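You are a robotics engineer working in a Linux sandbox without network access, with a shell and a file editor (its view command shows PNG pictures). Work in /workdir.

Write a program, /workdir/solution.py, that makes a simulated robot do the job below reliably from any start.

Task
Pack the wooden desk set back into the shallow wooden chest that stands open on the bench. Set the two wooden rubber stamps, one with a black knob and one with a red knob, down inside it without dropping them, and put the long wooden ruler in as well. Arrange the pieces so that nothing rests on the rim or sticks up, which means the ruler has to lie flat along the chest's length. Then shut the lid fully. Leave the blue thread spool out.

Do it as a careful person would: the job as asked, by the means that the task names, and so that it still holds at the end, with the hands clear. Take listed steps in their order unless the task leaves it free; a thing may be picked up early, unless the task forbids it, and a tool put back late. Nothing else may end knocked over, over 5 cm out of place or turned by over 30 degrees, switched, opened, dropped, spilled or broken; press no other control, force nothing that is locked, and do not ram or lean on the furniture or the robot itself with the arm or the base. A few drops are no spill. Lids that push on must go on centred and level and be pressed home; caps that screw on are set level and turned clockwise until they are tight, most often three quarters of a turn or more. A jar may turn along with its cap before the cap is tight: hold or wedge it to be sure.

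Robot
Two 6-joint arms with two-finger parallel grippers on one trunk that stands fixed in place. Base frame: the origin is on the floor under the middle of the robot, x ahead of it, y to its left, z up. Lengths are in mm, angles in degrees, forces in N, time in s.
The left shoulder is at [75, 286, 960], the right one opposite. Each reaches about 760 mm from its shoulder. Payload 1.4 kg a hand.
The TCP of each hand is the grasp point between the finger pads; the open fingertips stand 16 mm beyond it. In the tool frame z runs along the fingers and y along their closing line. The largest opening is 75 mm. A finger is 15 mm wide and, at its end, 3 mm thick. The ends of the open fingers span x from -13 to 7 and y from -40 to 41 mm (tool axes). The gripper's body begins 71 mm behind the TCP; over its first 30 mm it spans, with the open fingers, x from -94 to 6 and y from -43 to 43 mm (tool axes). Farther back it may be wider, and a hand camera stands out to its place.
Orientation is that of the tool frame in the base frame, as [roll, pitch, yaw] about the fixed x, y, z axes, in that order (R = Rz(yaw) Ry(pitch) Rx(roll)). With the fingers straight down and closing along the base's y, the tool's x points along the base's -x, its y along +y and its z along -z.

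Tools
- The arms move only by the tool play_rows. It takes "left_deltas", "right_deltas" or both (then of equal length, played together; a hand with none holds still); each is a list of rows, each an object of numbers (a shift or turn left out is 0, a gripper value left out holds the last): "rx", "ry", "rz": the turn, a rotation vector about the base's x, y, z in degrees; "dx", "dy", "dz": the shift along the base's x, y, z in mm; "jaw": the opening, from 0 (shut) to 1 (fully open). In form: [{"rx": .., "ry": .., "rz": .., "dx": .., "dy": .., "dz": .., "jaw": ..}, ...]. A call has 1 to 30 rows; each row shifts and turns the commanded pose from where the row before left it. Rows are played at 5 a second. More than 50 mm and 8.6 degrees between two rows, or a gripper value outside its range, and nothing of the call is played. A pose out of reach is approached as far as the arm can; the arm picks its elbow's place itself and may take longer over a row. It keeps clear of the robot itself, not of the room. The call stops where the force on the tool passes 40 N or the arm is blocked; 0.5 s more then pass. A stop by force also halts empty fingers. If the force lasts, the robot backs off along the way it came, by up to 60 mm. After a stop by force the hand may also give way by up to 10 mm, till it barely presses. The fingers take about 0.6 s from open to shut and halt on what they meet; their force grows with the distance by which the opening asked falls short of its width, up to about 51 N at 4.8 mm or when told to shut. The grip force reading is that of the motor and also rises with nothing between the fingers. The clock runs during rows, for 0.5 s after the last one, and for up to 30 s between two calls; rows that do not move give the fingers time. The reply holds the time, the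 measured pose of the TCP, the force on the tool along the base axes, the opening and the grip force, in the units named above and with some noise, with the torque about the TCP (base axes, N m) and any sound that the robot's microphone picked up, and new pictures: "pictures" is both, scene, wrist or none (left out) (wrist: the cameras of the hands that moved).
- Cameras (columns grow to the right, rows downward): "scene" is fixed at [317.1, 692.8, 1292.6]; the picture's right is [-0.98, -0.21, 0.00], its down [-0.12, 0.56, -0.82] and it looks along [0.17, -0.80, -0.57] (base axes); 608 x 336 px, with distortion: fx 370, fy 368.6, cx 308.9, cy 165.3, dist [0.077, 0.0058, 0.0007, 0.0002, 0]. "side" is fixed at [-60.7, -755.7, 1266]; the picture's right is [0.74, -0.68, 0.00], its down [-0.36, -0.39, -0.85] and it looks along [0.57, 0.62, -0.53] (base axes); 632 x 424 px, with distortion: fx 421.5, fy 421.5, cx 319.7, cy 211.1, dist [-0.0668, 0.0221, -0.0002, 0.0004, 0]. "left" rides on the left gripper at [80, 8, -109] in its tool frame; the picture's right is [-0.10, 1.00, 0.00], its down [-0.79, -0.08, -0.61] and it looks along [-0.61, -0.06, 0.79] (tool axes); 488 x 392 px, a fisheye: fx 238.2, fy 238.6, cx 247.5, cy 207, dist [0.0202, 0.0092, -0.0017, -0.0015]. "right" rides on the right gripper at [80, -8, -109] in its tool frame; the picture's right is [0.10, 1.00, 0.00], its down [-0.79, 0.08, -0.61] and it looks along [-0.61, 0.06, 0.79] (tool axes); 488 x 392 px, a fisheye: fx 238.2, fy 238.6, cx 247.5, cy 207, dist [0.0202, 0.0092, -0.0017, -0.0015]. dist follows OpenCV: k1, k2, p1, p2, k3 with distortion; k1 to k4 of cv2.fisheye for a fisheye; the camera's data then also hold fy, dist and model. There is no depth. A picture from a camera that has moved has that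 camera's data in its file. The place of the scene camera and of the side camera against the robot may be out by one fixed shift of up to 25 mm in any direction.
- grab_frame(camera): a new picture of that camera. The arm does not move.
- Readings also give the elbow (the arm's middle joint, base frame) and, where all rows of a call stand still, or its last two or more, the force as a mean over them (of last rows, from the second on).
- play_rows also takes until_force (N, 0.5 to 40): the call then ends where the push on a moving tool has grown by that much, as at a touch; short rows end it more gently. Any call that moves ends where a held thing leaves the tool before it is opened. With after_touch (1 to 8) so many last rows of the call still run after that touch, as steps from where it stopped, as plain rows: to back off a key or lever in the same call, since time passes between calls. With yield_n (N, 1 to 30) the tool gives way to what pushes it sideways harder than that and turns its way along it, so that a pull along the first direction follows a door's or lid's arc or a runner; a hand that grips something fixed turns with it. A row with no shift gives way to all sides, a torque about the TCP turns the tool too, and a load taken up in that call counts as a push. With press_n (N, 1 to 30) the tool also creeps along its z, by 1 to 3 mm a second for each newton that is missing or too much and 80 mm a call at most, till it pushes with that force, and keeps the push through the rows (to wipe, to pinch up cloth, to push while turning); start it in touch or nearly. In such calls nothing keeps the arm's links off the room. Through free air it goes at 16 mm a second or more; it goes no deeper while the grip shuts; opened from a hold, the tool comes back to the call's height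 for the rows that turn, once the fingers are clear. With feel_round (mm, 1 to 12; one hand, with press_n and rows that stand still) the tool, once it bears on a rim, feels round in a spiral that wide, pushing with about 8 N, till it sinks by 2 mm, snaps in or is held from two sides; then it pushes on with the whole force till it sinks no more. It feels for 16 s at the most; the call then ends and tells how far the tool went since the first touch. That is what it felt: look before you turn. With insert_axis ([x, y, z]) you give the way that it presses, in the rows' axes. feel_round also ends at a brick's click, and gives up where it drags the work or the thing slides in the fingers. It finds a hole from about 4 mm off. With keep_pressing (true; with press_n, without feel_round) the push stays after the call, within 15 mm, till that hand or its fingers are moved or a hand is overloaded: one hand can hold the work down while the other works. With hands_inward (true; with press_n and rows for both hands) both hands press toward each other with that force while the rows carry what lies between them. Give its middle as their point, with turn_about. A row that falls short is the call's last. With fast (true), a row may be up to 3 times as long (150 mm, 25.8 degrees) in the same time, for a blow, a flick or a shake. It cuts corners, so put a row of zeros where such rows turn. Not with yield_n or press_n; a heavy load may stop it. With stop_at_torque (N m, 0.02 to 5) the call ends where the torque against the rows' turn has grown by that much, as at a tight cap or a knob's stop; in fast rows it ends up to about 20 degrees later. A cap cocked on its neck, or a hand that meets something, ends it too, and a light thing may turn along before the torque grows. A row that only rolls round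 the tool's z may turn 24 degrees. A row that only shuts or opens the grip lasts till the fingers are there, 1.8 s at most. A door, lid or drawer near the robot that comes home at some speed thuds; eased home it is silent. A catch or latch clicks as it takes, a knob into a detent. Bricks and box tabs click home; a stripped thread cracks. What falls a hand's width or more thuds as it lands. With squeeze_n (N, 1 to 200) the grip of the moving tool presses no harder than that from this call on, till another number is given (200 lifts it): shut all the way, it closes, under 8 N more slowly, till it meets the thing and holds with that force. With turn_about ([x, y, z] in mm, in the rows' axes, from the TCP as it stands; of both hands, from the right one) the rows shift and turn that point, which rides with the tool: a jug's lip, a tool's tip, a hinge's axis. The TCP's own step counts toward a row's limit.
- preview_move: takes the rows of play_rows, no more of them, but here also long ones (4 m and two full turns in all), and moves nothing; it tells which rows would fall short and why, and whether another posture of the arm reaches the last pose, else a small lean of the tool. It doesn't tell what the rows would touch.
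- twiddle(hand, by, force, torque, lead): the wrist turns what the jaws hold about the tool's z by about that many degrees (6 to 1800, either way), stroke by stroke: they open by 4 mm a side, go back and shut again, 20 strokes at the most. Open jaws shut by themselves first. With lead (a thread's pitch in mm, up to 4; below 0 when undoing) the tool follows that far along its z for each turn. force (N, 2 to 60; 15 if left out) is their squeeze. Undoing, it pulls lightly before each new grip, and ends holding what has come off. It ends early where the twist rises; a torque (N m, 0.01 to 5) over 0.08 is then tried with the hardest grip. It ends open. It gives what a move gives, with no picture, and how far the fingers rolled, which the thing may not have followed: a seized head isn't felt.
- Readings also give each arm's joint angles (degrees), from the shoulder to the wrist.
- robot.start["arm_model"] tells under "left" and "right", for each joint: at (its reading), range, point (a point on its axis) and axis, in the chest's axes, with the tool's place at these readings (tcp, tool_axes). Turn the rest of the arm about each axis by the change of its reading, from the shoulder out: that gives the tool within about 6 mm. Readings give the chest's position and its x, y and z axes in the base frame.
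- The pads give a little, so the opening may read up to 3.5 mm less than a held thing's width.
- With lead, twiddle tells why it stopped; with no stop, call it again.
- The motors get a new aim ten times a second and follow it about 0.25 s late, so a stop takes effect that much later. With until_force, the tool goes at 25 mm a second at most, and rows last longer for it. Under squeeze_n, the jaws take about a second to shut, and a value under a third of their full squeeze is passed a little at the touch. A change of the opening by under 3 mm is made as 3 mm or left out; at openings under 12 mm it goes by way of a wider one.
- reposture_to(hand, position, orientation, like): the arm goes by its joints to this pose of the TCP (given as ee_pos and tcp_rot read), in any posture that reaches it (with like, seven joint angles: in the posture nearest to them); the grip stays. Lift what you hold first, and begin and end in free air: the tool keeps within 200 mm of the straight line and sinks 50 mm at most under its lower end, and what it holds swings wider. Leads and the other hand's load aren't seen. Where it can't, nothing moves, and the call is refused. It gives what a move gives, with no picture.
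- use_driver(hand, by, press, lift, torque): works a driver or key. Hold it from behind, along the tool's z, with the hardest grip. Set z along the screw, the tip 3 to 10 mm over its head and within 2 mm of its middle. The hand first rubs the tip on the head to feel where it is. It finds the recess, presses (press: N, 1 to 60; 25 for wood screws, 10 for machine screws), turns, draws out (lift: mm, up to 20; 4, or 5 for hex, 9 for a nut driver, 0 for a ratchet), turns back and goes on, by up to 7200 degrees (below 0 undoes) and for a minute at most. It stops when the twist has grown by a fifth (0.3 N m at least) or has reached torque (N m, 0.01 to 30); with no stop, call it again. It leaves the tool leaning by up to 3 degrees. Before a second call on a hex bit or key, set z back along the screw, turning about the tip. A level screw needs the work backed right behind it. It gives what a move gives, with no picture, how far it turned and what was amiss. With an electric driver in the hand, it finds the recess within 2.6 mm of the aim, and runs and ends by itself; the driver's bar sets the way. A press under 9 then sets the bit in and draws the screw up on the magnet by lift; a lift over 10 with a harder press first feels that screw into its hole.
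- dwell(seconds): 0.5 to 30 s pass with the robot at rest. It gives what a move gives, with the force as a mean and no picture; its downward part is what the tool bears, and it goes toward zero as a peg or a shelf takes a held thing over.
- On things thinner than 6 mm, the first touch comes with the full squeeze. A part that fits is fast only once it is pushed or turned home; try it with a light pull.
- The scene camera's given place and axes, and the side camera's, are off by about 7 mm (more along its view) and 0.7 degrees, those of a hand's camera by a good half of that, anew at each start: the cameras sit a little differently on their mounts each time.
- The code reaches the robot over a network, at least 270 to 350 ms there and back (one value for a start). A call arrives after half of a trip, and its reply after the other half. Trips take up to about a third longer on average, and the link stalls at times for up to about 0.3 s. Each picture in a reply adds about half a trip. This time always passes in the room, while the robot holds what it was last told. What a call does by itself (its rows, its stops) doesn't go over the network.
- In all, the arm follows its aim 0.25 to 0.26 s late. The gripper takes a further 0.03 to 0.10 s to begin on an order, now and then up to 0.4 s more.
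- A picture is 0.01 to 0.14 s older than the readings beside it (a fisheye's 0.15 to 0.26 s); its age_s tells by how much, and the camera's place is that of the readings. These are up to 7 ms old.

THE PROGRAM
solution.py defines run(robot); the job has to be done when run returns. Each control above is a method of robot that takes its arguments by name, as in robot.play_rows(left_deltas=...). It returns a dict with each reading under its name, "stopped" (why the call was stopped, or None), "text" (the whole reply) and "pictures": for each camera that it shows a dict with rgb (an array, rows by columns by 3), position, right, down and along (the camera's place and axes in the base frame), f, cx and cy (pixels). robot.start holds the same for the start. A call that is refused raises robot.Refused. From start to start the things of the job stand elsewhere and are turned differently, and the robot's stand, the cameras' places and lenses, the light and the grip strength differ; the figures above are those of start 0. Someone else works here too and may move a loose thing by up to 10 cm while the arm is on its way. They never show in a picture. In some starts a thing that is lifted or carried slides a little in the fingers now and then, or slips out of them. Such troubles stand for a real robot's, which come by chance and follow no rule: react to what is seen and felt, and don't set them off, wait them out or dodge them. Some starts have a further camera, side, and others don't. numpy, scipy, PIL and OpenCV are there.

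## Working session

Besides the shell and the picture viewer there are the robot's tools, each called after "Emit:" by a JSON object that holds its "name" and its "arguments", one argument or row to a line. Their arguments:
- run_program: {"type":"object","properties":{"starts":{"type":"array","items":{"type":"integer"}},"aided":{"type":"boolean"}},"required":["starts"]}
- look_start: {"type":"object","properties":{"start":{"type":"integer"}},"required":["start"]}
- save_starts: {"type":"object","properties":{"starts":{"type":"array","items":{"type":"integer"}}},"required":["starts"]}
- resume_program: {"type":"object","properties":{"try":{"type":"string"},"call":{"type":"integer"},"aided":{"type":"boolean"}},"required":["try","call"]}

Start 0 reads:
t: 0.0
left_ee_pos: [261.6, 72.9, 1002.8]
left_tcp_rot: [-179.5, -0.2, 179.8]
left_ft_force: [-1.1, 0.7, -0.5]
left_wrist_torque: [-0.01, 0.01, -0.01]
left_finger_gap: 75.1
left_grasp_force: 0.1
left_joint angles: [42.5, 13.7, 0.0, 84.0, 82.0, 89.5, 42.3]
left_elbow: [121.3, 244.0, 1216.1]
right_ee_pos: [312.2, -240.7, 978.0]
right_tcp_rot: [179.6, 0.1, 179.9]
right_ft_force: [-0.5, -0.5, 0.4]
right_wrist_torque: [-0.03, -0.01, -0.02]
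right_finger_gap: 75.1
right_grasp_force: 0.0
right_joint angles: [11.1, 6.3, 0.0, 98.4, 75.1, 89.6, 11.2]
right_elbow: [108.0, -291.1, 1222.0]
chest position: [-0.0, -0.1, 959.9]
chest axes: [[1.0, -0.0002, 0.0], [0.0002, 1.0, 0.0], [0.0, 0.0, 1.0]]
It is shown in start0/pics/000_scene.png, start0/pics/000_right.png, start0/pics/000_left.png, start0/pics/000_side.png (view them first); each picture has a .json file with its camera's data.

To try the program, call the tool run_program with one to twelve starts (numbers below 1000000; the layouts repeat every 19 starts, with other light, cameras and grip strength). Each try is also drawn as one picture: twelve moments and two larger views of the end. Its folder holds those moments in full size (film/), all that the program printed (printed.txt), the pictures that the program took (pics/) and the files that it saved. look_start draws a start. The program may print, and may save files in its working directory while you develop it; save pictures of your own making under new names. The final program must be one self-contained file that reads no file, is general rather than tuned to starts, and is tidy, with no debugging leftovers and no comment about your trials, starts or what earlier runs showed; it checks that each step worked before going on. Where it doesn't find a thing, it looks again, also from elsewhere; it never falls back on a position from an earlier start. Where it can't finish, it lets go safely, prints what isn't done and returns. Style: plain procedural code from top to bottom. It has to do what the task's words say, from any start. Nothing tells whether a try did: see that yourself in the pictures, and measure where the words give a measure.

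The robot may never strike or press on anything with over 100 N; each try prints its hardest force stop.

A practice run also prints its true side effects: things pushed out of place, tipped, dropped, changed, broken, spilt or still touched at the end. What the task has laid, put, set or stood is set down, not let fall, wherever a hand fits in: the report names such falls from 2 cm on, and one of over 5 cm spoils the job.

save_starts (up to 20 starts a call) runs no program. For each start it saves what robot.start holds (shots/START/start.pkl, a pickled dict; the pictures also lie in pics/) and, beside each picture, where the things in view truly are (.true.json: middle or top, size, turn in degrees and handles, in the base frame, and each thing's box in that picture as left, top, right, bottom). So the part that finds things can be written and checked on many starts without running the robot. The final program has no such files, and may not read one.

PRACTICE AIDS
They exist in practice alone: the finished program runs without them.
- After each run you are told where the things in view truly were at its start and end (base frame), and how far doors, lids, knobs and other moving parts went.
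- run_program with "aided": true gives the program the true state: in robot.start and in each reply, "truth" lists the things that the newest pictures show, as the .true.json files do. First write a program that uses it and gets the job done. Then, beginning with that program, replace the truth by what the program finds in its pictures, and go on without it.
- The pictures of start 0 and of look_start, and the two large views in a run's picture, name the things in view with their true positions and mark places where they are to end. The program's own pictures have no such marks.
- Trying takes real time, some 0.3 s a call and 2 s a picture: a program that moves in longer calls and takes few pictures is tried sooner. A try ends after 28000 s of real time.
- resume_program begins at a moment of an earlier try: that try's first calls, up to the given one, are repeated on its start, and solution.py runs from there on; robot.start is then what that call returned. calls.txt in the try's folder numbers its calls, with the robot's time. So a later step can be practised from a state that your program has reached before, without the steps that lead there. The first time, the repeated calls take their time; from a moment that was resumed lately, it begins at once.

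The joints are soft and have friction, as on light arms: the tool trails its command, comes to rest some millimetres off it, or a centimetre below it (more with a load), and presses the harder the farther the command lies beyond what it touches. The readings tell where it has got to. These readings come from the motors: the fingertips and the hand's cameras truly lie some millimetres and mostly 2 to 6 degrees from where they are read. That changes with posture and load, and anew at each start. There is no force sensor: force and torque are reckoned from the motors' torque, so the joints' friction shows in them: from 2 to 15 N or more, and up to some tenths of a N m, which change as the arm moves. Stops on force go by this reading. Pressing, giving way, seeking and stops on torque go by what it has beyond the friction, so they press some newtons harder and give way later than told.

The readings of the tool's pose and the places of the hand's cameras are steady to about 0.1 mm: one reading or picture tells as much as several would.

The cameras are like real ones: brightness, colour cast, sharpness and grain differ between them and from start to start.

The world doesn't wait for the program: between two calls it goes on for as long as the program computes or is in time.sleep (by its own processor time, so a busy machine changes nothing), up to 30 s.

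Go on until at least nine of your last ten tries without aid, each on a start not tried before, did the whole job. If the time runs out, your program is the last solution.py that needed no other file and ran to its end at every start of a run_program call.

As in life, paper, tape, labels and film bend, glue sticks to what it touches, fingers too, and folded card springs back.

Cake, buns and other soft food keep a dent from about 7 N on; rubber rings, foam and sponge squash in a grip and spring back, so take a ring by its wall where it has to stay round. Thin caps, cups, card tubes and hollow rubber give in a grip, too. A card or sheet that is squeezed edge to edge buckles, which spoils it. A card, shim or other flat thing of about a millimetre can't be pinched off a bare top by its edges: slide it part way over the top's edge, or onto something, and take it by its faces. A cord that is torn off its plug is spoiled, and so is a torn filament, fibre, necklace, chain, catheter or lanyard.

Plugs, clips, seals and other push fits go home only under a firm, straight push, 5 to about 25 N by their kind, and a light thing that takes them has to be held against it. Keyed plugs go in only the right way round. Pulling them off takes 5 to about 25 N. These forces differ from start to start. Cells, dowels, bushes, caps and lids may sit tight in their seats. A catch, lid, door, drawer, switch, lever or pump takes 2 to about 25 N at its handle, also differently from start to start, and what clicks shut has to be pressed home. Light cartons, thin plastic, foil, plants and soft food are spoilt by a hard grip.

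```bash
cd /workdir; ls -laR . | head -50; cat start0/pics/*.json; nproc; python3 -c "import cv2, scipy, numpy; print(cv2.__version__, scipy.__version__, numpy.__version__)"
```

```text
.:
total 16
drwxr-xr-x  4 agent agent 4096 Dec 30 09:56 .
drwxr-xr-x 22 root  root  4096 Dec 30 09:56 ..
drwxr-xr-x  2 agent agent 4096 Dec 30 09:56 pics
drwxr-xr-x  3 agent agent 4096 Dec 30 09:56 start0

./pics:
total 8
drwxr-xr-x 2 agent agent 4096 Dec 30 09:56 .
drwxr-xr-x 4 agent agent 4096 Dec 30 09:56 ..

./start0:
total 12
drwxr-xr-x 3 agent agent 4096 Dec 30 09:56 .
drwxr-xr-x 4 agent agent 4096 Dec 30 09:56 ..
drwxr-xr-x 2 agent agent 4096 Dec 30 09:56 pics

./start0/pics:
total 1280
drwxr-xr-x 2 agent agent   4096 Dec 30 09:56 .
drwxr-xr-x 3 agent agent   4096 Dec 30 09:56 ..
-rw-r--r-- 1 agent agent    272 Jan  1  1970 000_left.json
-rw-r--r-- 1 agent agent 285779 Jan  1  1970 000_left.png
-rw-r--r-- 1 agent agent    272 Jan  1  1970 000_right.json
-rw-r--r-- 1 agent agent 299788 Jan  1  1970 000_right.png
-rw-r--r-- 1 agent agent    273 Jan  1  1970 000_scene.json
-rw-r--r-- 1 agent agent 295864 Jan  1  1970 000_scene.png
-rw-r--r-- 1 agent agent    276 Jan  1  1970 000_side.json
-rw-r--r-- 1 agent agent 396162 Jan  1  1970 000_side.png
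{"position": [181.4, 80.8, 1111.9], "right": [0.1018, 0.9947, -0.009], "down": [0.7885, -0.0752, 0.6106], "along": [0.6066, -0.0693, -0.792], "f": 238.2, "cx": 247.5, "cy": 207.0, "fy": 238.6, "dist": [0.0202, 0.0092, -0.0017, -0.0015], "model": "fisheye", "age_s": 0.221}{"position": [230.9, -247.7, 1088.0], "right": [-0.096, 0.9953, 0.008], "down": [0.7856, 0.0708, 0.6147], "along": [0.6113, 0.0652, -0.7887], "f": 238.2, "cx": 247.5, "cy": 207.0, "fy": 238.6, "dist": [0.0202, 0.0092, -0.0017, -0.0015], "model": "fisheye", "age_s": 0.192}{"position": [317.1, 692.8, 1292.6], "right": [-0.9779, -0.2088, 0.0], "down": [-0.1196, 0.5601, -0.8197], "along": [0.1712, -0.8017, -0.5727], "f": 370.0, "cx": 308.9, "cy": 165.3, "fy": 368.6, "dist": [0.077, 0.0058, 0.0007, 0.0002, 0], "model": "radial", "age_s": 0.121}{"position": [-60.7, -755.7, 1266.0], "right": [0.7371, -0.6758, 0.0], "down": [-0.3592, -0.3917, -0.8471], "along": [0.5725, 0.6244, -0.5314], "f": 421.5, "cx": 319.7, "cy": 211.1, "fy": 421.5, "dist": [-0.0668, 0.0221, -0.0002, 0.0004, 0], "model": "radial", "age_s": 0.108}2
4.12.0 1.16.1 2.3.5
```

View /workdir/start0/pics/000_scene.png

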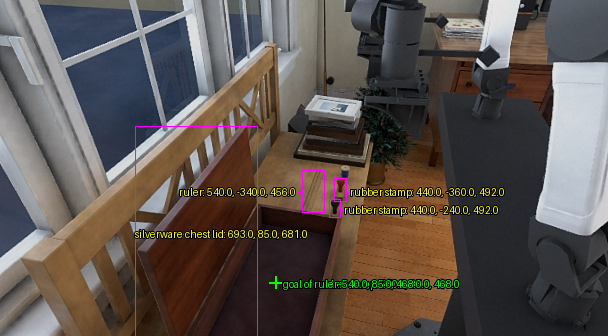

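View /workdir/start0/pics/000_right.png

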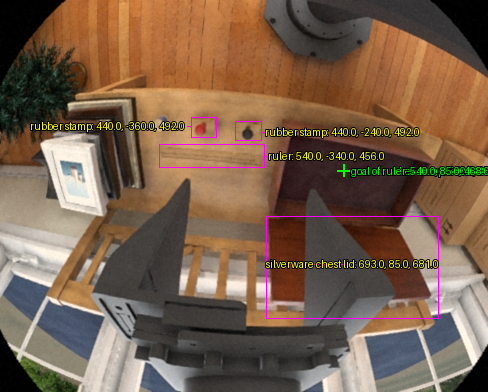

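View /workdir/start0/pics/000_left.png

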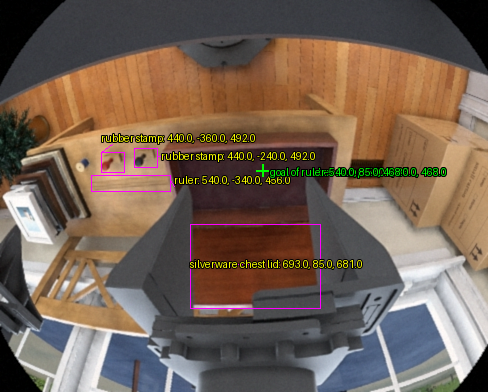

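View /workdir/start0/pics/000_side.png

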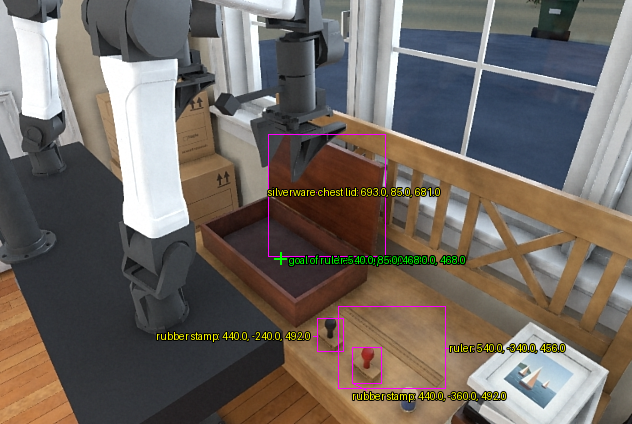

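Emit:
{"name": "save_starts", "arguments": {
  "starts": [0,1,2,3,4,5,6,7,8,9,10,11,12,13,14,15,16,17,18]
}}

```text
shots/0: start.pkl, pics/000_scene.true.json, pics/000_right.true.json, pics/000_left.true.json, pics/000_side.true.json
shots/1: start.pkl, pics/000_scene.true.json, pics/000_right.true.json, pics/000_left.true.json, pics/000_side.true.json
shots/2: start.pkl, pics/000_scene.true.json, pics/000_right.true.json, pics/000_left.true.json, pics/000_side.true.json
shots/3: start.pkl, pics/000_scene.true.json, pics/000_right.true.json, pics/000_left.true.json, pics/000_side.true.json
shots/4: start.pkl, pics/000_scene.true.json, pics/000_right.true.json, pics/000_left.true.json, pics/000_side.true.json
shots/5: start.pkl, pics/000_scene.true.json, pics/000_right.true.json, pics/000_left.true.json, pics/000_side.true.json
shots/6: start.pkl, pics/000_scene.true.json, pics/000_right.true.json, pics/000_left.true.json, pics/000_side.true.json
shots/7: start.pkl, pics/000_scene.true.json, pics/000_right.true.json, pics/000_left.true.json, pics/000_side.true.json
shots/8: start.pkl, pics/000_scene.true.json, pics/000_right.true.json, pics/000_left.true.json, pics/000_side.true.json
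shots/9: start.pkl, pics/000_scene.true.json, pics/000_right.true.json, pics/000_left.true.json, pics/000_side.true.json
shots/10: start.pkl, pics/000_scene.true.json, pics/000_right.true.json, pics/000_left.true.json, pics/000_side.true.json
shots/11: start.pkl, pics/000_scene.true.json, pics/000_right.true.json, pics/000_left.true.json, pics/000_side.true.json
shots/12: start.pkl, pics/000_scene.true.json, pics/000_right.true.json, pics/000_left.true.json, pics/000_side.true.json
shots/13: start.pkl, pics/000_scene.true.json, pics/000_right.true.json, pics/000_left.true.json, pics/000_side.true.json
shots/14: start.pkl, pics/000_scene.true.json, pics/000_right.true.json, pics/000_left.true.json, pics/000_side.true.json
shots/15: start.pkl, pics/000_scene.true.json, pics/000_right.true.json, pics/000_left.true.json, pics/000_side.true.json
shots/16: start.pkl, pics/000_scene.true.json, pics/000_right.true.json, pics/000_left.true.json, pics/000_side.true.json
shots/17: start.pkl, pics/000_scene.true.json, pics/000_right.true.json, pics/000_left.true.json, pics/000_side.true.json
shots/18: start.pkl, pics/000_scene.true.json, pics/000_right.true.json, pics/000_left.true.json, pics/000_side.true.json
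```

```bash
cd /workdir; ls -R shots | head -40
```

```text
shots:
0
1
10
11
12
13
14
15
16
17
18
2
3
4
5
6
7
8
9

shots/0:
pics
start.pkl

shots/0/pics:
000_left.json
000_left.png
000_left.true.json
000_right.json
000_right.png
000_right.true.json
000_scene.json
000_scene.png
000_scene.true.json
000_side.json
000_side.png
000_side.true.json

shots/1:
```

```bash
cd /workdir; for c in scene right left side; do cat shots/0/pics/000_$c.true.json; echo; done; python3 -c "
import pickle
d=pickle.load(open('shots/0/start.pkl','rb'))
for k,v in d.items():
    if k=='pictures':
        for c,p in v.items(): print(c,{a:(b if a!='rgb' else b.shape) for a,b in p.items()})
    else: print(k,repr(v))
"
```

```text
{"time_s": 0.0, "things": [{"name": "rubber stamp", "centre": [440.0, -240.0, 492.0], "size": [64.0, 30.0, 75.0], "yaw": -90.0, "tilt": 0, "foot_top_z": [455.0, 530.0], "box": [329, 199, 340, 217]}, {"name": "silverware chest", "top": [540.0, 85.0, 468.0], "size": [420.0, 220.0], "yaw": -90.0}, {"name": "rubber stamp", "centre": [440.0, -360.0, 492.0], "size": [64.0, 30.0, 75.0], "yaw": -90.0, "tilt": 0, "foot_top_z": [455.0, 530.0], "box": [334, 178, 346, 201]}, {"name": "ruler", "centre": [540.0, -340.0, 456.0], "size": [312.0, 34.0, 3.0], "yaw": -90.0, "tilt": 0, "foot_top_z": [455.0, 458.0], "box": [302, 170, 324, 212]}, {"name": "silverware chest lid", "centre": [693.0, 85.0, 681.0], "handles": [[698.0, 85.0, 817.0]], "moves": "turns", "axis": [0.0, 1.0, 0.0], "pivot": [677.0, 85.0, 544.0], "now": 92.0, "shut_open": [0.0, 92.0], "box": [135, 126, 257, 340]}]}
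{"time_s": 0.0, "things": [{"name": "rubber stamp", "centre": [440.0, -240.0, 492.0], "size": [64.0, 30.0, 75.0], "yaw": -90.0, "tilt": 0, "foot_top_z": [455.0, 530.0], "box": [235, 121, 261, 140]}, {"name": "silverware chest", "top": [540.0, 85.0, 468.0], "size": [420.0, 220.0], "yaw": -90.0}, {"name": "rubber stamp", "centre": [440.0, -360.0, 492.0], "size": [64.0, 30.0, 75.0], "yaw": -90.0, "tilt": 0, "foot_top_z": [455.0, 530.0], "box": [191, 117, 216, 137]}, {"name": "ruler", "centre": [540.0, -340.0, 456.0], "size": [312.0, 34.0, 3.0], "yaw": -90.0, "tilt": 0, "foot_top_z": [455.0, 458.0], "box": [159, 144, 264, 167]}, {"name": "silverware chest lid", "centre": [693.0, 85.0, 681.0], "handles": [[698.0, 85.0, 817.0]], "moves": "turns", "axis": [0.0, 1.0, 0.0], "pivot": [677.0, 85.0, 544.0], "now": 92.0, "shut_open": [0.0, 92.0], "box": [266, 216, 438, 318]}]}
{"time_s": 0.0, "things": [{"name": "rubber stamp", "centre": [440.0, -240.0, 492.0], "size": [64.0, 30.0, 75.0], "yaw": -90.0, "tilt": 0, "foot_top_z": [455.0, 530.0], "box": [134, 148, 157, 167]}, {"name": "silverware chest", "top": [540.0, 85.0, 468.0], "size": [420.0, 220.0], "yaw": -90.0}, {"name": "rubber stamp", "centre": [440.0, -360.0, 492.0], "size": [64.0, 30.0, 75.0], "yaw": -90.0, "tilt": 0, "foot_top_z": [455.0, 530.0], "box": [101, 152, 124, 172]}, {"name": "ruler", "centre": [540.0, -340.0, 456.0], "size": [312.0, 34.0, 3.0], "yaw": -90.0, "tilt": 0, "foot_top_z": [455.0, 458.0], "box": [91, 175, 170, 191]}, {"name": "silverware chest lid", "centre": [693.0, 85.0, 681.0], "handles": [[698.0, 85.0, 817.0]], "moves": "turns", "axis": [0.0, 1.0, 0.0], "pivot": [677.0, 85.0, 544.0], "now": 92.0, "shut_open": [0.0, 92.0], "box": [190, 224, 320, 308]}]}
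{"time_s": 0.0, "things": [{"name": "rubber stamp", "centre": [440.0, -240.0, 492.0], "size": [64.0, 30.0, 75.0], "yaw": -90.0, "tilt": 0, "foot_top_z": [455.0, 530.0], "box": [317, 318, 343, 351]}, {"name": "silverware chest", "top": [540.0, 85.0, 468.0], "size": [420.0, 220.0], "yaw": -90.0}, {"name": "rubber stamp", "centre": [440.0, -360.0, 492.0], "size": [64.0, 30.0, 75.0], "yaw": -90.0, "tilt": 0, "foot_top_z": [455.0, 530.0], "box": [352, 347, 381, 383]}, {"name": "ruler", "centre": [540.0, -340.0, 456.0], "size": [312.0, 34.0, 3.0], "yaw": -90.0, "tilt": 0, "foot_top_z": [455.0, 458.0], "box": [338, 306, 445, 388]}, {"name": "silverware chest lid", "centre": [693.0, 85.0, 681.0], "handles": [[698.0, 85.0, 817.0]], "moves": "turns", "axis": [0.0, 1.0, 0.0], "pivot": [677.0, 85.0, 544.0], "now": 92.0, "shut_open": [0.0, 92.0], "box": [268, 134, 385, 256]}]}
stopped None
text 't: 0.0\nleft_ee_pos: [261.6, 72.9, 1002.8]\nleft_tcp_rot: [-179.5, -0.2, 179.8]\nleft_ft_force: [-1.1, 0.7, -0.5]\nleft_wrist_torque: [-0.01, 0.01, -0.01]\nleft_finger_gap: 75.1\nleft_grasp_force: 0.1\nleft_joint angles: [42.5, 13.7, 0.0, 84.0, 82.0, 89.5, 42.3]\nleft_elbow: [121.3, 244.0, 1216.1]\nright_ee_pos: [312.2, -240.7, 978.0]\nright_tcp_rot: [179.6, 0.1, 179.9]\nright_ft_force: [-0.5, -0.5, 0.4]\nright_wrist_torque: [-0.03, -0.01, -0.02]\nright_finger_gap: 75.1\nright_grasp_force: 0.0\nright_joint angles: [11.1, 6.3, 0.0, 98.4, 75.1, 89.6, 11.2]\nright_elbow: [108.0, -291.1, 1222.0]\nchest position: [-0.0, -0.1, 959.9]\nchest axes: [[1.0, -0.0002, 0.0], [0.0002, 1.0, 0.0], [0.0, 0.0, 1.0]]'
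t 0.0
left_ee_pos [261.6, 72.9, 1002.8]
left_tcp_rot [-179.5, -0.2, 179.8]
left_ft_force [-1.1, 0.7, -0.5]
left_wrist_torque [-0.01, 0.01, -0.01]
left_finger_gap 75.1
left_grasp_force 0.1
left_joint angles [42.5, 13.7, 0.0, 84.0, 82.0, 89.5, 42.3]
left_elbow [121.3, 244.0, 1216.1]
right_ee_pos [312.2, -240.7, 978.0]
right_tcp_rot [179.6, 0.1, 179.9]
right_ft_force [-0.5, -0.5, 0.4]
right_wrist_torque [-0.03, -0.01, -0.02]
right_finger_gap 75.1
right_grasp_force 0.0
right_joint angles [11.1, 6.3, 0.0, 98.4, 75.1, 89.6, 11.2]
right_elbow [108.0, -291.1, 1222.0]
chest position [-0.0, -0.1, 959.9]
chest axes [[1.0, -0.0002, 0.0], [0.0002, 1.0, 0.0], [0.0, 0.0, 1.0]]
scene {'position': array([ 317.1,  692.8, 1292.6]), 'right': array([-0.9779, -0.2088,  0.    ]), 'down': array([-0.1196,  0.5601, -0.8197]), 'along': array([ 0.1712, -0.8017, -0.5727]), 'f': 370.0, 'cx': 308.9, 'cy': 165.3, 'fy': 368.6, 'dist': array([0.077 , 0.0058, 0.0007, 0.0002, 0.    ]), 'model': 'radial', 'age_s': 0.121, 'rgb': (336, 608, 3)}
right {'position': array([ 230.9, -247.7, 1088. ]), 'right': array([-0.096 ,  0.9953,  0.008 ]), 'down': array([0.7856, 0.0708, 0.6147]), 'along': array([ 0.6113,  0.0652, -0.7887]), 'f': 238.2, 'cx': 247.5, 'cy': 207.0, 'fy': 238.6, 'dist': array([ 0.0202,  0.0092, -0.0017, -0.0015]), 'model': 'fisheye', 'age_s': 0.192, 'rgb': (392, 488, 3)}
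left {'position': array([ 181.4,   80.8, 1111.9]), 'right': array([ 0.1018,  0.9947, -0.009 ]), 'down': array([ 0.7885, -0.0752,  0.6106]), 'along': array([ 0.6066, -0.0693, -0.792 ]), 'f': 238.2, 'cx': 247.5, 'cy': 207.0, 'fy': 238.6, 'dist': array([ 0.0202,  0.0092, -0.0017, -0.0015]), 'model': 'fisheye', 'age_s': 0.221, 'rgb': (392, 488, 3)}
side {'position': array([ -60.7, -755.7, 1266. ]), 'right': array([ 0.7371, -0.6758,  0.    ]), 'down': array([-0.3592, -0.3917, -0.8471]), 'along': array([ 0.5725,  0.6244, -0.5314]), 'f': 421.5, 'cx': 319.7, 'cy': 211.1, 'fy': 421.5, 'dist': array([-0.0668,  0.0221, -0.0002,  0.0004,  0.    ]), 'model': 'radial', 'age_s': 0.108, 'rgb': (424, 632, 3)}
arm_model {'left': {'at': [42.54, 13.73, 0.0, 83.99, 82.04, 89.48, 42.34], 'range': [[-148.0, 173.0], [-88.0, 118.0], [0.0, 0.0], [2.0, 175.0], [-88.0, 88.0], [2.0, 178.0], [-118.0, 118.0]], 'point': [[60.0, 300.0, -40.9], [74.7, 286.5, 0.0], [74.7, 286.5, 0.0], [120.9, 244.1, 256.5], [305.7, 74.5, 283.0], [335.1, 47.6, 209.2], [305.9, 74.0, 173.7]], 'axis': [[0.0, 0.0, -1.0], [0.6761, 0.7368, 0.0], [0.0, 0.0, 0.0], [0.6761, 0.7368, 0.0], [0.6761, 0.7368, 0.0], [0.7368, -0.6761, 0.0042], [0.003, 0.0095, 1.0]], 'slides': [False, False, False, False, False, False, False], 'tcp': [261.5, 72.9, 42.8], 'tool_axes': [[-1.0, 0.0034, 0.003], [0.0034, 1.0, -0.0095], [-0.003, -0.0095, -1.0]]}, 'right': {'at': [11.13, 6.29, 0.0, 98.38, 75.1, 89.61, 11.19], 'range': [[-148.0, 173.0], [-88.0, 118.0], [0.0, 0.0], [2.0, 175.0], [-88.0, 88.0], [2.0, 178.0], [-118.0, 118.0]], 'point': [[60.0, -300.0, -40.9], [79.6, -296.1, 0.0], [79.6, -296.1, 0.0], [108.0, -290.5, 262.4], [355.5, -241.8, 258.4], [394.5, -234.2, 184.6], [355.8, -241.5, 149.1]], 'axis': [[0.0, 0.0, 1.0], [-0.1931, 0.9812, 0.0], [0.0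, 0.0, 0.0], [-0.1931, 0.9812, 0.0], [-0.1931, 0.9812, 0.0], [-0.9812, -0.1931, -0.0039], [0.0025, 0.0074, -1.0]], 'slides': [False, False, False, False, False, False, False], 'tcp': [312.2, -240.5, 18.0], 'tool_axes': [[-1.0, 0.001, -0.0025], [0.001, 1.0, 0.0074], [0.0025, 0.0074, -1.0]]}}
```

```bash
cd /workdir; cat > dump.py <<'E'
import pickle, json, sys, glob, os
import numpy as np
for s in sorted(int(x) for x in os.listdir('shots')):
    d=pickle.load(open(f'shots/{s}/start.pkl','rb'))
    th={}
    for f in glob.glob(f'shots/{s}/pics/*.true.json'):
        for t in json.load(open(f))['things']:
            th[(t['name'],tuple(t.get('centre',t.get('top'))))]=t
    print('---',s,list(d['pictures']),'L',d['left_ee_pos'],d['left_tcp_rot'],'R',d['right_ee_pos'],d['right_tcp_rot'],'chest',d['chest position'], 'scene',d['pictures']['scene']['position'])
    for k in sorted(th):
        t=th[k]; print('    ',{a:b for a,b in t.items() if a not in('box','moves','tilt')})
E
python3 dump.py
```

```text
--- 0 ['scene', 'right', 'left', 'side'] L [261.6, 72.9, 1002.8] [-179.5, -0.2, 179.8] R [312.2, -240.7, 978.0] [179.6, 0.1, 179.9] chest [-0.0, -0.1, 959.9] scene [ 317.1  692.8 1292.6]
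     {'name': 'rubber stamp', 'centre': [440.0, -360.0, 492.0], 'size': [64.0, 30.0, 75.0], 'yaw': -90.0, 'foot_top_z': [455.0, 530.0]}
     {'name': 'rubber stamp', 'centre': [440.0, -240.0, 492.0], 'size': [64.0, 30.0, 75.0], 'yaw': -90.0, 'foot_top_z': [455.0, 530.0]}
     {'name': 'ruler', 'centre': [540.0, -340.0, 456.0], 'size': [312.0, 34.0, 3.0], 'yaw': -90.0, 'foot_top_z': [455.0, 458.0]}
     {'name': 'silverware chest', 'top': [540.0, 85.0, 468.0], 'size': [420.0, 220.0], 'yaw': -90.0}
     {'name': 'silverware chest lid', 'centre': [693.0, 85.0, 681.0], 'handles': [[698.0, 85.0, 817.0]], 'axis': [0.0, 1.0, 0.0], 'pivot': [677.0, 85.0, 544.0], 'now': 92.0, 'shut_open': [0.0, 92.0]}
--- 1 ['scene', 'right', 'left', 'side'] L [304.4, 135.2, 978.4] [-179.4, 0.1, 179.9] R [301.4, -142.0, 978.8] [179.2, 0.3, -179.9] chest [0.2, 0.1, 960.1] scene [  89.5  682.5 1352. ]
     {'name': 'rubber stamp', 'centre': [440.0, -260.0, 492.0], 'size': [64.0, 30.0, 75.0], 'yaw': -90.0, 'foot_top_z': [455.0, 530.0]}
     {'name': 'rubber stamp', 'centre': [440.0, -140.0, 492.0], 'size': [64.0, 30.0, 75.0], 'yaw': -90.0, 'foot_top_z': [455.0, 530.0]}
     {'name': 'ruler', 'centre': [540.0, -240.0, 456.0], 'size': [312.0, 34.0, 3.0], 'yaw': -90.0, 'foot_top_z': [455.0, 458.0]}
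     {'name': 'silverware chest', 'top': [540.0, 185.0, 468.0], 'size': [420.0, 220.0], 'yaw': -90.0}
     {'name': 'silverware chest lid', 'centre': [693.0, 185.0, 681.0], 'handles': [[698.0, 185.0, 817.0]], 'axis': [0.0, 1.0, 0.0], 'pivot': [677.0, 185.0, 544.0], 'now': 92.0, 'shut_open': [0.0, 92.0]}
--- 2 ['scene', 'right', 'left', 'side'] L [339.0, 199.5, 977.8] [-179.6, -0.1, 180.0] R [260.3, -82.7, 1016.5] [-179.9, 0.2, -179.8] chest [0.2, -0.1, 960.0] scene [ 236.1 -788.3 1278.8]
     {'name': 'rubber stamp', 'centre': [440.0, -260.0, 492.0], 'size': [64.0, 30.0, 75.0], 'yaw': -90.0, 'foot_top_z': [455.0, 530.0]}
     {'name': 'rubber stamp', 'centre': [440.0, -140.0, 492.0], 'size': [64.0, 30.0, 75.0], 'yaw': -90.0, 'foot_top_z': [455.0, 530.0]}
     {'name': 'ruler', 'centre': [540.0, -240.0, 456.0], 'size': [312.0, 34.0, 3.0], 'yaw': -90.0, 'foot_top_z': [455.0, 458.0]}
     {'name': 'silverware chest', 'top': [540.0, 185.0, 468.0], 'size': [420.0, 220.0], 'yaw': -90.0}
     {'name': 'silverware chest lid', 'centre': [693.0, 185.0, 681.0], 'handles': [[698.0, 185.0, 817.0]], 'axis': [0.0, 1.0, 0.0], 'pivot': [677.0, 185.0, 544.0], 'now': 92.0, 'shut_open': [0.0, 92.0]}
--- 3 ['scene', 'right', 'left', 'side'] L [269.4, 50.2, 1002.3] [-179.9, 0.5, 179.8] R [321.9, -225.6, 977.7] [179.6, -0.3, 180.0] chest [-0.0, -0.1, 959.9] scene [ 250.1  636.6 1354.7]
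     {'name': 'rubber stamp', 'centre': [440.0, -360.0, 492.0], 'size': [64.0, 30.0, 75.0], 'yaw': -90.0, 'foot_top_z': [455.0, 530.0]}
     {'name': 'rubber stamp', 'centre': [440.0, -240.0, 492.0], 'size': [64.0, 30.0, 75.0], 'yaw': -90.0, 'foot_top_z': [455.0, 530.0]}
     {'name': 'ruler', 'centre': [540.0, -340.0, 456.0], 'size': [312.0, 34.0, 3.0], 'yaw': -90.0, 'foot_top_z': [455.0, 458.0]}
     {'name': 'silverware chest', 'top': [540.0, 85.0, 468.0], 'size': [420.0, 220.0], 'yaw': -90.0}
     {'name': 'silverware chest lid', 'centre': [693.0, 85.0, 681.0], 'handles': [[698.0, 85.0, 817.0]], 'axis': [0.0, 1.0, 0.0], 'pivot': [677.0, 85.0, 544.0], 'now': 92.0, 'shut_open': [0.0, 92.0]}
--- 4 ['scene', 'right', 'left', 'side'] L [263.0, 70.8, 978.5] [-179.5, -0.1, 179.8] R [317.0, -231.2, 977.4] [179.8, -0.6, 180.0] chest [-0.1, 0.0, 960.1] scene [ 717.7 -832.6 1784.7]
     {'name': 'rubber stamp', 'centre': [340.0, -360.0, 492.0], 'size': [64.0, 30.0, 75.0], 'yaw': -90.0, 'foot_top_z': [455.0, 530.0]}
     {'name': 'rubber stamp', 'centre': [340.0, -240.0, 492.0], 'size': [64.0, 30.0, 75.0], 'yaw': -90.0, 'foot_top_z': [455.0, 530.0]}
     {'name': 'ruler', 'centre': [440.0, -340.0, 456.0], 'size': [312.0, 34.0, 3.0], 'yaw': -90.0, 'foot_top_z': [455.0, 458.0]}
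     {'name': 'silverware chest', 'top': [440.0, 85.0, 468.0], 'size': [420.0, 220.0], 'yaw': -90.0}
     {'name': 'silverware chest lid', 'centre': [593.0, 85.0, 681.0], 'handles': [[598.0, 85.0, 817.0]], 'axis': [0.0, 1.0, 0.0], 'pivot': [577.0, 85.0, 544.0], 'now': 92.0, 'shut_open': [0.0, 92.0]}
--- 5 ['scene', 'right', 'left', 'side'] L [272.7, 10.1, 978.7] [-179.7, 0.3, 179.7] R [329.6, -342.5, 978.1] [-179.6, 0.1, -179.5] chest [-0.0, -0.1, 959.9] scene [ 169.1  605.9 1331. ]
     {'name': 'rubber stamp', 'centre': [340.0, -410.0, 492.0], 'size': [64.0, 30.0, 75.0], 'yaw': -90.0, 'foot_top_z': [455.0, 530.0]}
     {'name': 'rubber stamp', 'centre': [340.0, -290.0, 492.0], 'size': [64.0, 30.0, 75.0], 'yaw': -90.0, 'foot_top_z': [455.0, 530.0]}
     {'name': 'ruler', 'centre': [440.0, -390.0, 456.0], 'size': [312.0, 34.0, 3.0], 'yaw': -90.0, 'foot_top_z': [455.0, 458.0]}
     {'name': 'silverware chest', 'top': [440.0, 35.0, 468.0], 'size': [420.0, 220.0], 'yaw': -90.0}
     {'name': 'silverware chest lid', 'centre': [593.0, 35.0, 681.0], 'handles': [[598.0, 35.0, 817.0]], 'axis': [0.0, 1.0, 0.0], 'pivot': [577.0, 35.0, 544.0], 'now': 92.0, 'shut_open': [0.0, 92.0]}
--- 6 ['scene', 'right', 'left', 'side'] L [271.8, 5.5, 979.4] [-179.5, -0.1, 179.8] R [268.6, -344.7, 977.1] [179.6, 0.1, -179.6] chest [0.0, -0.1, 960.0] scene [ 208.3  613.8 1248.5]
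     {'name': 'rubber stamp', 'centre': [340.0, -460.0, 492.0], 'size': [64.0, 30.0, 75.0], 'yaw': -90.0, 'foot_top_z': [455.0, 530.0]}
     {'name': 'rubber stamp', 'centre': [340.0, -340.0, 492.0], 'size': [64.0, 30.0, 75.0], 'yaw': -90.0, 'foot_top_z': [455.0, 530.0]}
     {'name': 'ruler', 'centre': [440.0, -440.0, 456.0], 'size': [312.0, 34.0, 3.0], 'yaw': -90.0, 'foot_top_z': [455.0, 458.0]}
     {'name': 'silverware chest', 'top': [440.0, -15.0, 468.0], 'size': [420.0, 220.0], 'yaw': -90.0}
     {'name': 'silverware chest lid', 'centre': [593.0, -15.0, 681.0], 'handles': [[598.0, -15.0, 817.0]], 'axis': [0.0, 1.0, 0.0], 'pivot': [577.0, -15.0, 544.0], 'now': 92.0, 'shut_open': [0.0, 92.0]}
--- 7 ['scene', 'right', 'left', 'side'] L [259.9, 74.3, 977.7] [179.7, -0.8, 179.8] R [343.2, -196.9, 977.7] [-179.7, 0.3, 179.9] chest [-0.0, -0.1, 960.1] scene [ 132.1 -888.5 1251.1]
     {'name': 'rubber stamp', 'centre': [390.0, -360.0, 492.0], 'size': [64.0, 30.0, 75.0], 'yaw': -90.0, 'foot_top_z': [455.0, 530.0]}
     {'name': 'rubber stamp', 'centre': [390.0, -240.0, 492.0], 'size': [64.0, 30.0, 75.0], 'yaw': -90.0, 'foot_top_z': [455.0, 530.0]}
     {'name': 'ruler', 'centre': [490.0, -340.0, 456.0], 'size': [312.0, 34.0, 3.0], 'yaw': -90.0, 'foot_top_z': [455.0, 458.0]}
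     {'name': 'silverware chest', 'top': [490.0, 85.0, 468.0], 'size': [420.0, 220.0], 'yaw': -90.0}
     {'name': 'silverware chest lid', 'centre': [643.0, 85.0, 681.0], 'handles': [[648.0, 85.0, 817.0]], 'axis': [0.0, 1.0, 0.0], 'pivot': [627.0, 85.0, 544.0], 'now': 92.0, 'shut_open': [0.0, 92.0]}
--- 8 ['scene', 'right', 'left', 'side'] L [265.9, 65.8, 978.3] [179.9, 0.5, 179.7] R [276.9, -186.2, 1018.1] [179.5, 0.1, 179.9] chest [0.1, -0.1, 960.0] scene [  59.1  634.8 1256.5]
     {'name': 'rubber stamp', 'centre': [440.0, -360.0, 492.0], 'size': [64.0, 30.0, 75.0], 'yaw': -90.0, 'foot_top_z': [455.0, 530.0]}
     {'name': 'rubber stamp', 'centre': [440.0, -240.0, 492.0], 'size': [64.0, 30.0, 75.0], 'yaw': -90.0, 'foot_top_z': [455.0, 530.0]}
     {'name': 'ruler', 'centre': [540.0, -340.0, 456.0], 'size': [312.0, 34.0, 3.0], 'yaw': -90.0, 'foot_top_z': [455.0, 458.0]}
     {'name': 'silverware chest', 'top': [540.0, 85.0, 468.0], 'size': [420.0, 220.0], 'yaw': -90.0}
     {'name': 'silverware chest lid', 'centre': [693.0, 85.0, 681.0], 'handles': [[698.0, 85.0, 817.0]], 'axis': [0.0, 1.0, 0.0], 'pivot': [677.0, 85.0, 544.0], 'now': 92.0, 'shut_open': [0.0, 92.0]}
--- 9 ['scene', 'right', 'left', 'side'] L [265.7, 59.8, 978.4] [-179.4, -0.1, 179.8] R [296.3, -153.0, 1002.0] [179.4, 0.1, 179.9] chest [0.0, 0.1, 960.0] scene [  49.8 -767.2 1343.6]
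     {'name': 'rubber stamp', 'centre': [440.0, -360.0, 492.0], 'size': [64.0, 30.0, 75.0], 'yaw': -90.0, 'foot_top_z': [455.0, 530.0]}
     {'name': 'rubber stamp', 'centre': [440.0, -240.0, 492.0], 'size': [64.0, 30.0, 75.0], 'yaw': -90.0, 'foot_top_z': [455.0, 530.0]}
     {'name': 'ruler', 'centre': [540.0, -340.0, 456.0], 'size': [312.0, 34.0, 3.0], 'yaw': -90.0, 'foot_top_z': [455.0, 458.0]}
     {'name': 'silverware chest', 'top': [540.0, 85.0, 468.0], 'size': [420.0, 220.0], 'yaw': -90.0}
     {'name': 'silverware chest lid', 'centre': [693.0, 85.0, 681.0], 'handles': [[698.0, 85.0, 817.0]], 'axis': [0.0, 1.0, 0.0], 'pivot': [677.0, 85.0, 544.0], 'now': 92.0, 'shut_open': [0.0, 92.0]}
--- 10 ['scene', 'right', 'left', 'side'] L [341.2, 197.4, 977.8] [-179.8, -0.1, -180.0] R [302.1, -138.4, 977.8] [179.5, -0.1, -179.9] chest [-0.1, -0.2, 960.1] scene [  55.  -737.  1255.2]
     {'name': 'rubber stamp', 'centre': [440.0, -260.0, 492.0], 'size': [64.0, 30.0, 75.0], 'yaw': -90.0, 'foot_top_z': [455.0, 530.0]}
     {'name': 'rubber stamp', 'centre': [440.0, -140.0, 492.0], 'size': [64.0, 30.0, 75.0], 'yaw': -90.0, 'foot_top_z': [455.0, 530.0]}
     {'name': 'ruler', 'centre': [540.0, -240.0, 456.0], 'size': [312.0, 34.0, 3.0], 'yaw': -90.0, 'foot_top_z': [455.0, 458.0]}
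     {'name': 'silverware chest', 'top': [540.0, 185.0, 468.0], 'size': [420.0, 220.0], 'yaw': -90.0}
     {'name': 'silverware chest lid', 'centre': [693.0, 185.0, 681.0], 'handles': [[698.0, 185.0, 817.0]], 'axis': [0.0, 1.0, 0.0], 'pivot': [677.0, 185.0, 544.0], 'now': 92.0, 'shut_open': [0.0, 92.0]}
--- 11 ['scene', 'right', 'left', 'side'] L [340.5, 198.3, 978.6] [-179.5, 0.2, 179.9] R [303.3, -141.0, 979.1] [179.8, -0.3, -179.6] chest [-0.1, 0.2, 960.1] scene [ 246.2 -696.7 1404.9]
     {'name': 'rubber stamp', 'centre': [440.0, -260.0, 492.0], 'size': [64.0, 30.0, 75.0], 'yaw': -90.0, 'foot_top_z': [455.0, 530.0]}
     {'name': 'rubber stamp', 'centre': [440.0, -140.0, 492.0], 'size': [64.0, 30.0, 75.0], 'yaw': -90.0, 'foot_top_z': [455.0, 530.0]}
     {'name': 'ruler', 'centre': [540.0, -240.0, 456.0], 'size': [312.0, 34.0, 3.0], 'yaw': -90.0, 'foot_top_z': [455.0, 458.0]}
     {'name': 'silverware chest', 'top': [540.0, 185.0, 468.0], 'size': [420.0, 220.0], 'yaw': -90.0}
     {'name': 'silverware chest lid', 'centre': [693.0, 185.0, 681.0], 'handles': [[698.0, 185.0, 817.0]], 'axis': [0.0, 1.0, 0.0], 'pivot': [677.0, 185.0, 544.0], 'now': 92.0, 'shut_open': [0.0, 92.0]}
--- 12 ['scene', 'right', 'left', 'side'] L [266.1, 63.7, 977.9] [-180.0, 0.4, 179.9] R [301.4, -254.0, 977.7] [179.6, 0.1, 179.9] chest [0.1, 0.0, 959.9] scene [ 297.4 -889.7 1309.4]
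     {'name': 'rubber stamp', 'centre': [340.0, -360.0, 492.0], 'size': [64.0, 30.0, 75.0], 'yaw': -90.0, 'foot_top_z': [455.0, 530.0]}
     {'name': 'rubber stamp', 'centre': [340.0, -240.0, 492.0], 'size': [64.0, 30.0, 75.0], 'yaw': -90.0, 'foot_top_z': [455.0, 530.0]}
     {'name': 'ruler', 'centre': [440.0, -340.0, 456.0], 'size': [312.0, 34.0, 3.0], 'yaw': -90.0, 'foot_top_z': [455.0, 458.0]}
     {'name': 'silverware chest', 'top': [440.0, 85.0, 468.0], 'size': [420.0, 220.0], 'yaw': -90.0}
     {'name': 'silverware chest lid', 'centre': [593.0, 85.0, 681.0], 'handles': [[598.0, 85.0, 817.0]], 'axis': [0.0, 1.0, 0.0], 'pivot': [577.0, 85.0, 544.0], 'now': 92.0, 'shut_open': [0.0, 92.0]}
--- 13 ['scene', 'right', 'left', 'side'] L [264.5, 71.6, 978.1] [179.9, 0.5, 179.9] R [317.0, -234.2, 977.4] [179.7, -0.1, 179.9] chest [0.2, -0.0, 960.0] scene [ 389.9  855.9 1662.5]
     {'name': 'rubber stamp', 'centre': [440.0, -360.0, 492.0], 'size': [64.0, 30.0, 75.0], 'yaw': -90.0, 'foot_top_z': [455.0, 530.0]}
     {'name': 'rubber stamp', 'centre': [440.0, -240.0, 492.0], 'size': [64.0, 30.0, 75.0], 'yaw': -90.0, 'foot_top_z': [455.0, 530.0]}
     {'name': 'ruler', 'centre': [540.0, -340.0, 456.0], 'size': [312.0, 34.0, 3.0], 'yaw': -90.0, 'foot_top_z': [455.0, 458.0]}
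     {'name': 'silverware chest', 'top': [540.0, 85.0, 468.0], 'size': [420.0, 220.0], 'yaw': -90.0}
     {'name': 'silverware chest lid', 'centre': [693.0, 85.0, 681.0], 'handles': [[698.0, 85.0, 817.0]], 'axis': [0.0, 1.0, 0.0], 'pivot': [677.0, 85.0, 544.0], 'now': 92.0, 'shut_open': [0.0, 92.0]}
--- 14 ['scene', 'right', 'left', 'side'] L [300.4, 139.1, 978.1] [179.7, -0.7, 179.8] R [254.1, -98.6, 1027.2] [179.3, 0.1, -179.9] chest [0.2, -0.1, 959.9] scene [ -23.5  643.5 1318.8]
     {'name': 'rubber stamp', 'centre': [440.0, -260.0, 492.0], 'size': [64.0, 30.0, 75.0], 'yaw': -90.0, 'foot_top_z': [455.0, 530.0]}
     {'name': 'rubber stamp', 'centre': [440.0, -140.0, 492.0], 'size': [64.0, 30.0, 75.0], 'yaw': -90.0, 'foot_top_z': [455.0, 530.0]}
     {'name': 'ruler', 'centre': [540.0, -240.0, 456.0], 'size': [312.0, 34.0, 3.0], 'yaw': -90.0, 'foot_top_z': [455.0, 458.0]}
     {'name': 'silverware chest', 'top': [540.0, 185.0, 468.0], 'size': [420.0, 220.0], 'yaw': -90.0}
     {'name': 'silverware chest lid', 'centre': [693.0, 185.0, 681.0], 'handles': [[698.0, 185.0, 817.0]], 'axis': [0.0, 1.0, 0.0], 'pivot': [677.0, 185.0, 544.0], 'now': 92.0, 'shut_open': [0.0, 92.0]}
--- 15 ['scene', 'right', 'left', 'side'] L [263.6, 68.1, 977.9] [-179.5, -0.1, 179.8] R [320.1, -230.9, 978.2] [179.5, 0.3, 179.9] chest [0.1, 0.0, 959.9] scene [ 186.9  641.4 1358.2]
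     {'name': 'rubber stamp', 'centre': [340.0, -360.0, 492.0], 'size': [64.0, 30.0, 75.0], 'yaw': -90.0, 'foot_top_z': [455.0, 530.0]}
     {'name': 'rubber stamp', 'centre': [340.0, -240.0, 492.0], 'size': [64.0, 30.0, 75.0], 'yaw': -90.0, 'foot_top_z': [455.0, 530.0]}
     {'name': 'ruler', 'centre': [440.0, -340.0, 456.0], 'size': [312.0, 34.0, 3.0], 'yaw': -90.0, 'foot_top_z': [455.0, 458.0]}
     {'name': 'silverware chest', 'top': [440.0, 85.0, 468.0], 'size': [420.0, 220.0], 'yaw': -90.0}
     {'name': 'silverware chest lid', 'centre': [593.0, 85.0, 681.0], 'handles': [[598.0, 85.0, 817.0]], 'axis': [0.0, 1.0, 0.0], 'pivot': [577.0, 85.0, 544.0], 'now': 92.0, 'shut_open': [0.0, 92.0]}
--- 16 ['scene', 'right', 'left', 'side'] L [271.1, 36.8, 978.4] [179.9, 0.4, 179.7] R [302.1, -253.1, 978.0] [179.4, 0.3, -180.0] chest [-0.1, -0.1, 959.8] scene [ 221.5  642.8 1364. ]
     {'name': 'rubber stamp', 'centre': [340.0, -360.0, 492.0], 'size': [64.0, 30.0, 75.0], 'yaw': -90.0, 'foot_top_z': [455.0, 530.0]}
     {'name': 'rubber stamp', 'centre': [340.0, -240.0, 492.0], 'size': [64.0, 30.0, 75.0], 'yaw': -90.0, 'foot_top_z': [455.0, 530.0]}
     {'name': 'ruler', 'centre': [440.0, -340.0, 456.0], 'size': [312.0, 34.0, 3.0], 'yaw': -90.0, 'foot_top_z': [455.0, 458.0]}
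     {'name': 'silverware chest', 'top': [440.0, 85.0, 468.0], 'size': [420.0, 220.0], 'yaw': -90.0}
     {'name': 'silverware chest lid', 'centre': [593.0, 85.0, 681.0], 'handles': [[598.0, 85.0, 817.0]], 'axis': [0.0, 1.0, 0.0], 'pivot': [577.0, 85.0, 544.0], 'now': 92.0, 'shut_open': [0.0, 92.0]}
--- 17 ['scene', 'right', 'left', 'side'] L [295.3, 155.5, 977.9] [-179.6, -0.1, -179.9] R [309.2, -123.2, 978.0] [179.5, 0.0, -179.8] chest [0.1, -0.0, 960.0] scene [ 281.5  963.2 1644.4]
     {'name': 'rubber stamp', 'centre': [440.0, -260.0, 492.0], 'size': [64.0, 30.0, 75.0], 'yaw': -90.0, 'foot_top_z': [455.0, 530.0]}
     {'name': 'rubber stamp', 'centre': [440.0, -140.0, 492.0], 'size': [64.0, 30.0, 75.0], 'yaw': -90.0, 'foot_top_z': [455.0, 530.0]}
     {'name': 'ruler', 'centre': [540.0, -240.0, 456.0], 'size': [312.0, 34.0, 3.0], 'yaw': -90.0, 'foot_top_z': [455.0, 458.0]}
     {'name': 'silverware chest', 'top': [540.0, 185.0, 468.0], 'size': [420.0, 220.0], 'yaw': -90.0}
     {'name': 'silverware chest lid', 'centre': [693.0, 185.0, 681.0], 'handles': [[698.0, 185.0, 817.0]], 'axis': [0.0, 1.0, 0.0], 'pivot': [677.0, 185.0, 544.0], 'now': 92.0, 'shut_open': [0.0, 92.0]}
--- 18 ['scene', 'right', 'left', 'side'] L [268.7, 52.9, 978.4] [-179.9, 0.5, 179.7] R [291.1, -163.0, 1022.6] [179.5, 0.1, -180.0] chest [-0.1, 0.2, 960.1] scene [ 159.2 -692.6 1475.8]
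     {'name': 'rubber stamp', 'centre': [440.0, -360.0, 492.0], 'size': [64.0, 30.0, 75.0], 'yaw': -90.0, 'foot_top_z': [455.0, 530.0]}
     {'name': 'rubber stamp', 'centre': [440.0, -240.0, 492.0], 'size': [64.0, 30.0, 75.0], 'yaw': -90.0, 'foot_top_z': [455.0, 530.0]}
     {'name': 'ruler', 'centre': [540.0, -340.0, 456.0], 'size': [312.0, 34.0, 3.0], 'yaw': -90.0, 'foot_top_z': [455.0, 458.0]}
     {'name': 'silverware chest', 'top': [540.0, 85.0, 468.0], 'size': [420.0, 220.0], 'yaw': -90.0}
     {'name': 'silverware chest lid', 'centre': [693.0, 85.0, 681.0], 'handles': [[698.0, 85.0, 817.0]], 'axis': [0.0, 1.0, 0.0], 'pivot': [677.0, 85.0, 544.0], 'now': 92.0, 'shut_open': [0.0, 92.0]}
```

```bash
cd /workdir; mkdir -p v; cat > mont.py <<'E'
import sys, cv2, numpy as np
def mont(files,out,cols=3,scale=1.0,labels=None):
    ims=[cv2.imread(f) if isinstance(f,str) else f for f in files]
    ims=[cv2.resize(i,None,fx=scale,fy=scale,interpolation=cv2.INTER_CUBIC if scale>1 else cv2.INTER_AREA) for i in ims]
    h=max(i.shape[0] for i in ims); w=max(i.shape[1] for i in ims)
    rows=(len(ims)+cols-1)//cols
    M=np.zeros((rows*h,cols*w,3),np.uint8)
    for k,i in enumerate(ims):
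        r,c=divmod(k,cols); M[r*h:r*h+i.shape[0],c*w:c*w+i.shape[1]]=i
        lab=labels[k] if labels else (files[k].split('/')[-1] if isinstance(files[k],str) else str(k))
        cv2.putText(M,lab,(c*w+4,r*h+14),cv2.FONT_HERSHEY_SIMPLEX,0.45,(0,255,255),1)
    cv2.imwrite(out,M)
if __name__=='__main__':
    mont(sys.argv[4:],sys.argv[1],int(sys.argv[2]),float(sys.argv[3]))
E
python3 -c "
from mont import mont
S=[1,2,4,5,6,7,9,13,17]
mont([f'shots/{s}/pics/000_right.png' for s in S],'v/a.png',3,1.0,[str(s) for s in S])
mont([f'shots/{s}/pics/000_side.png' for s in S],'v/b.png',3,0.85,[str(s) for s in S])
"
```

```text
(no output)
```

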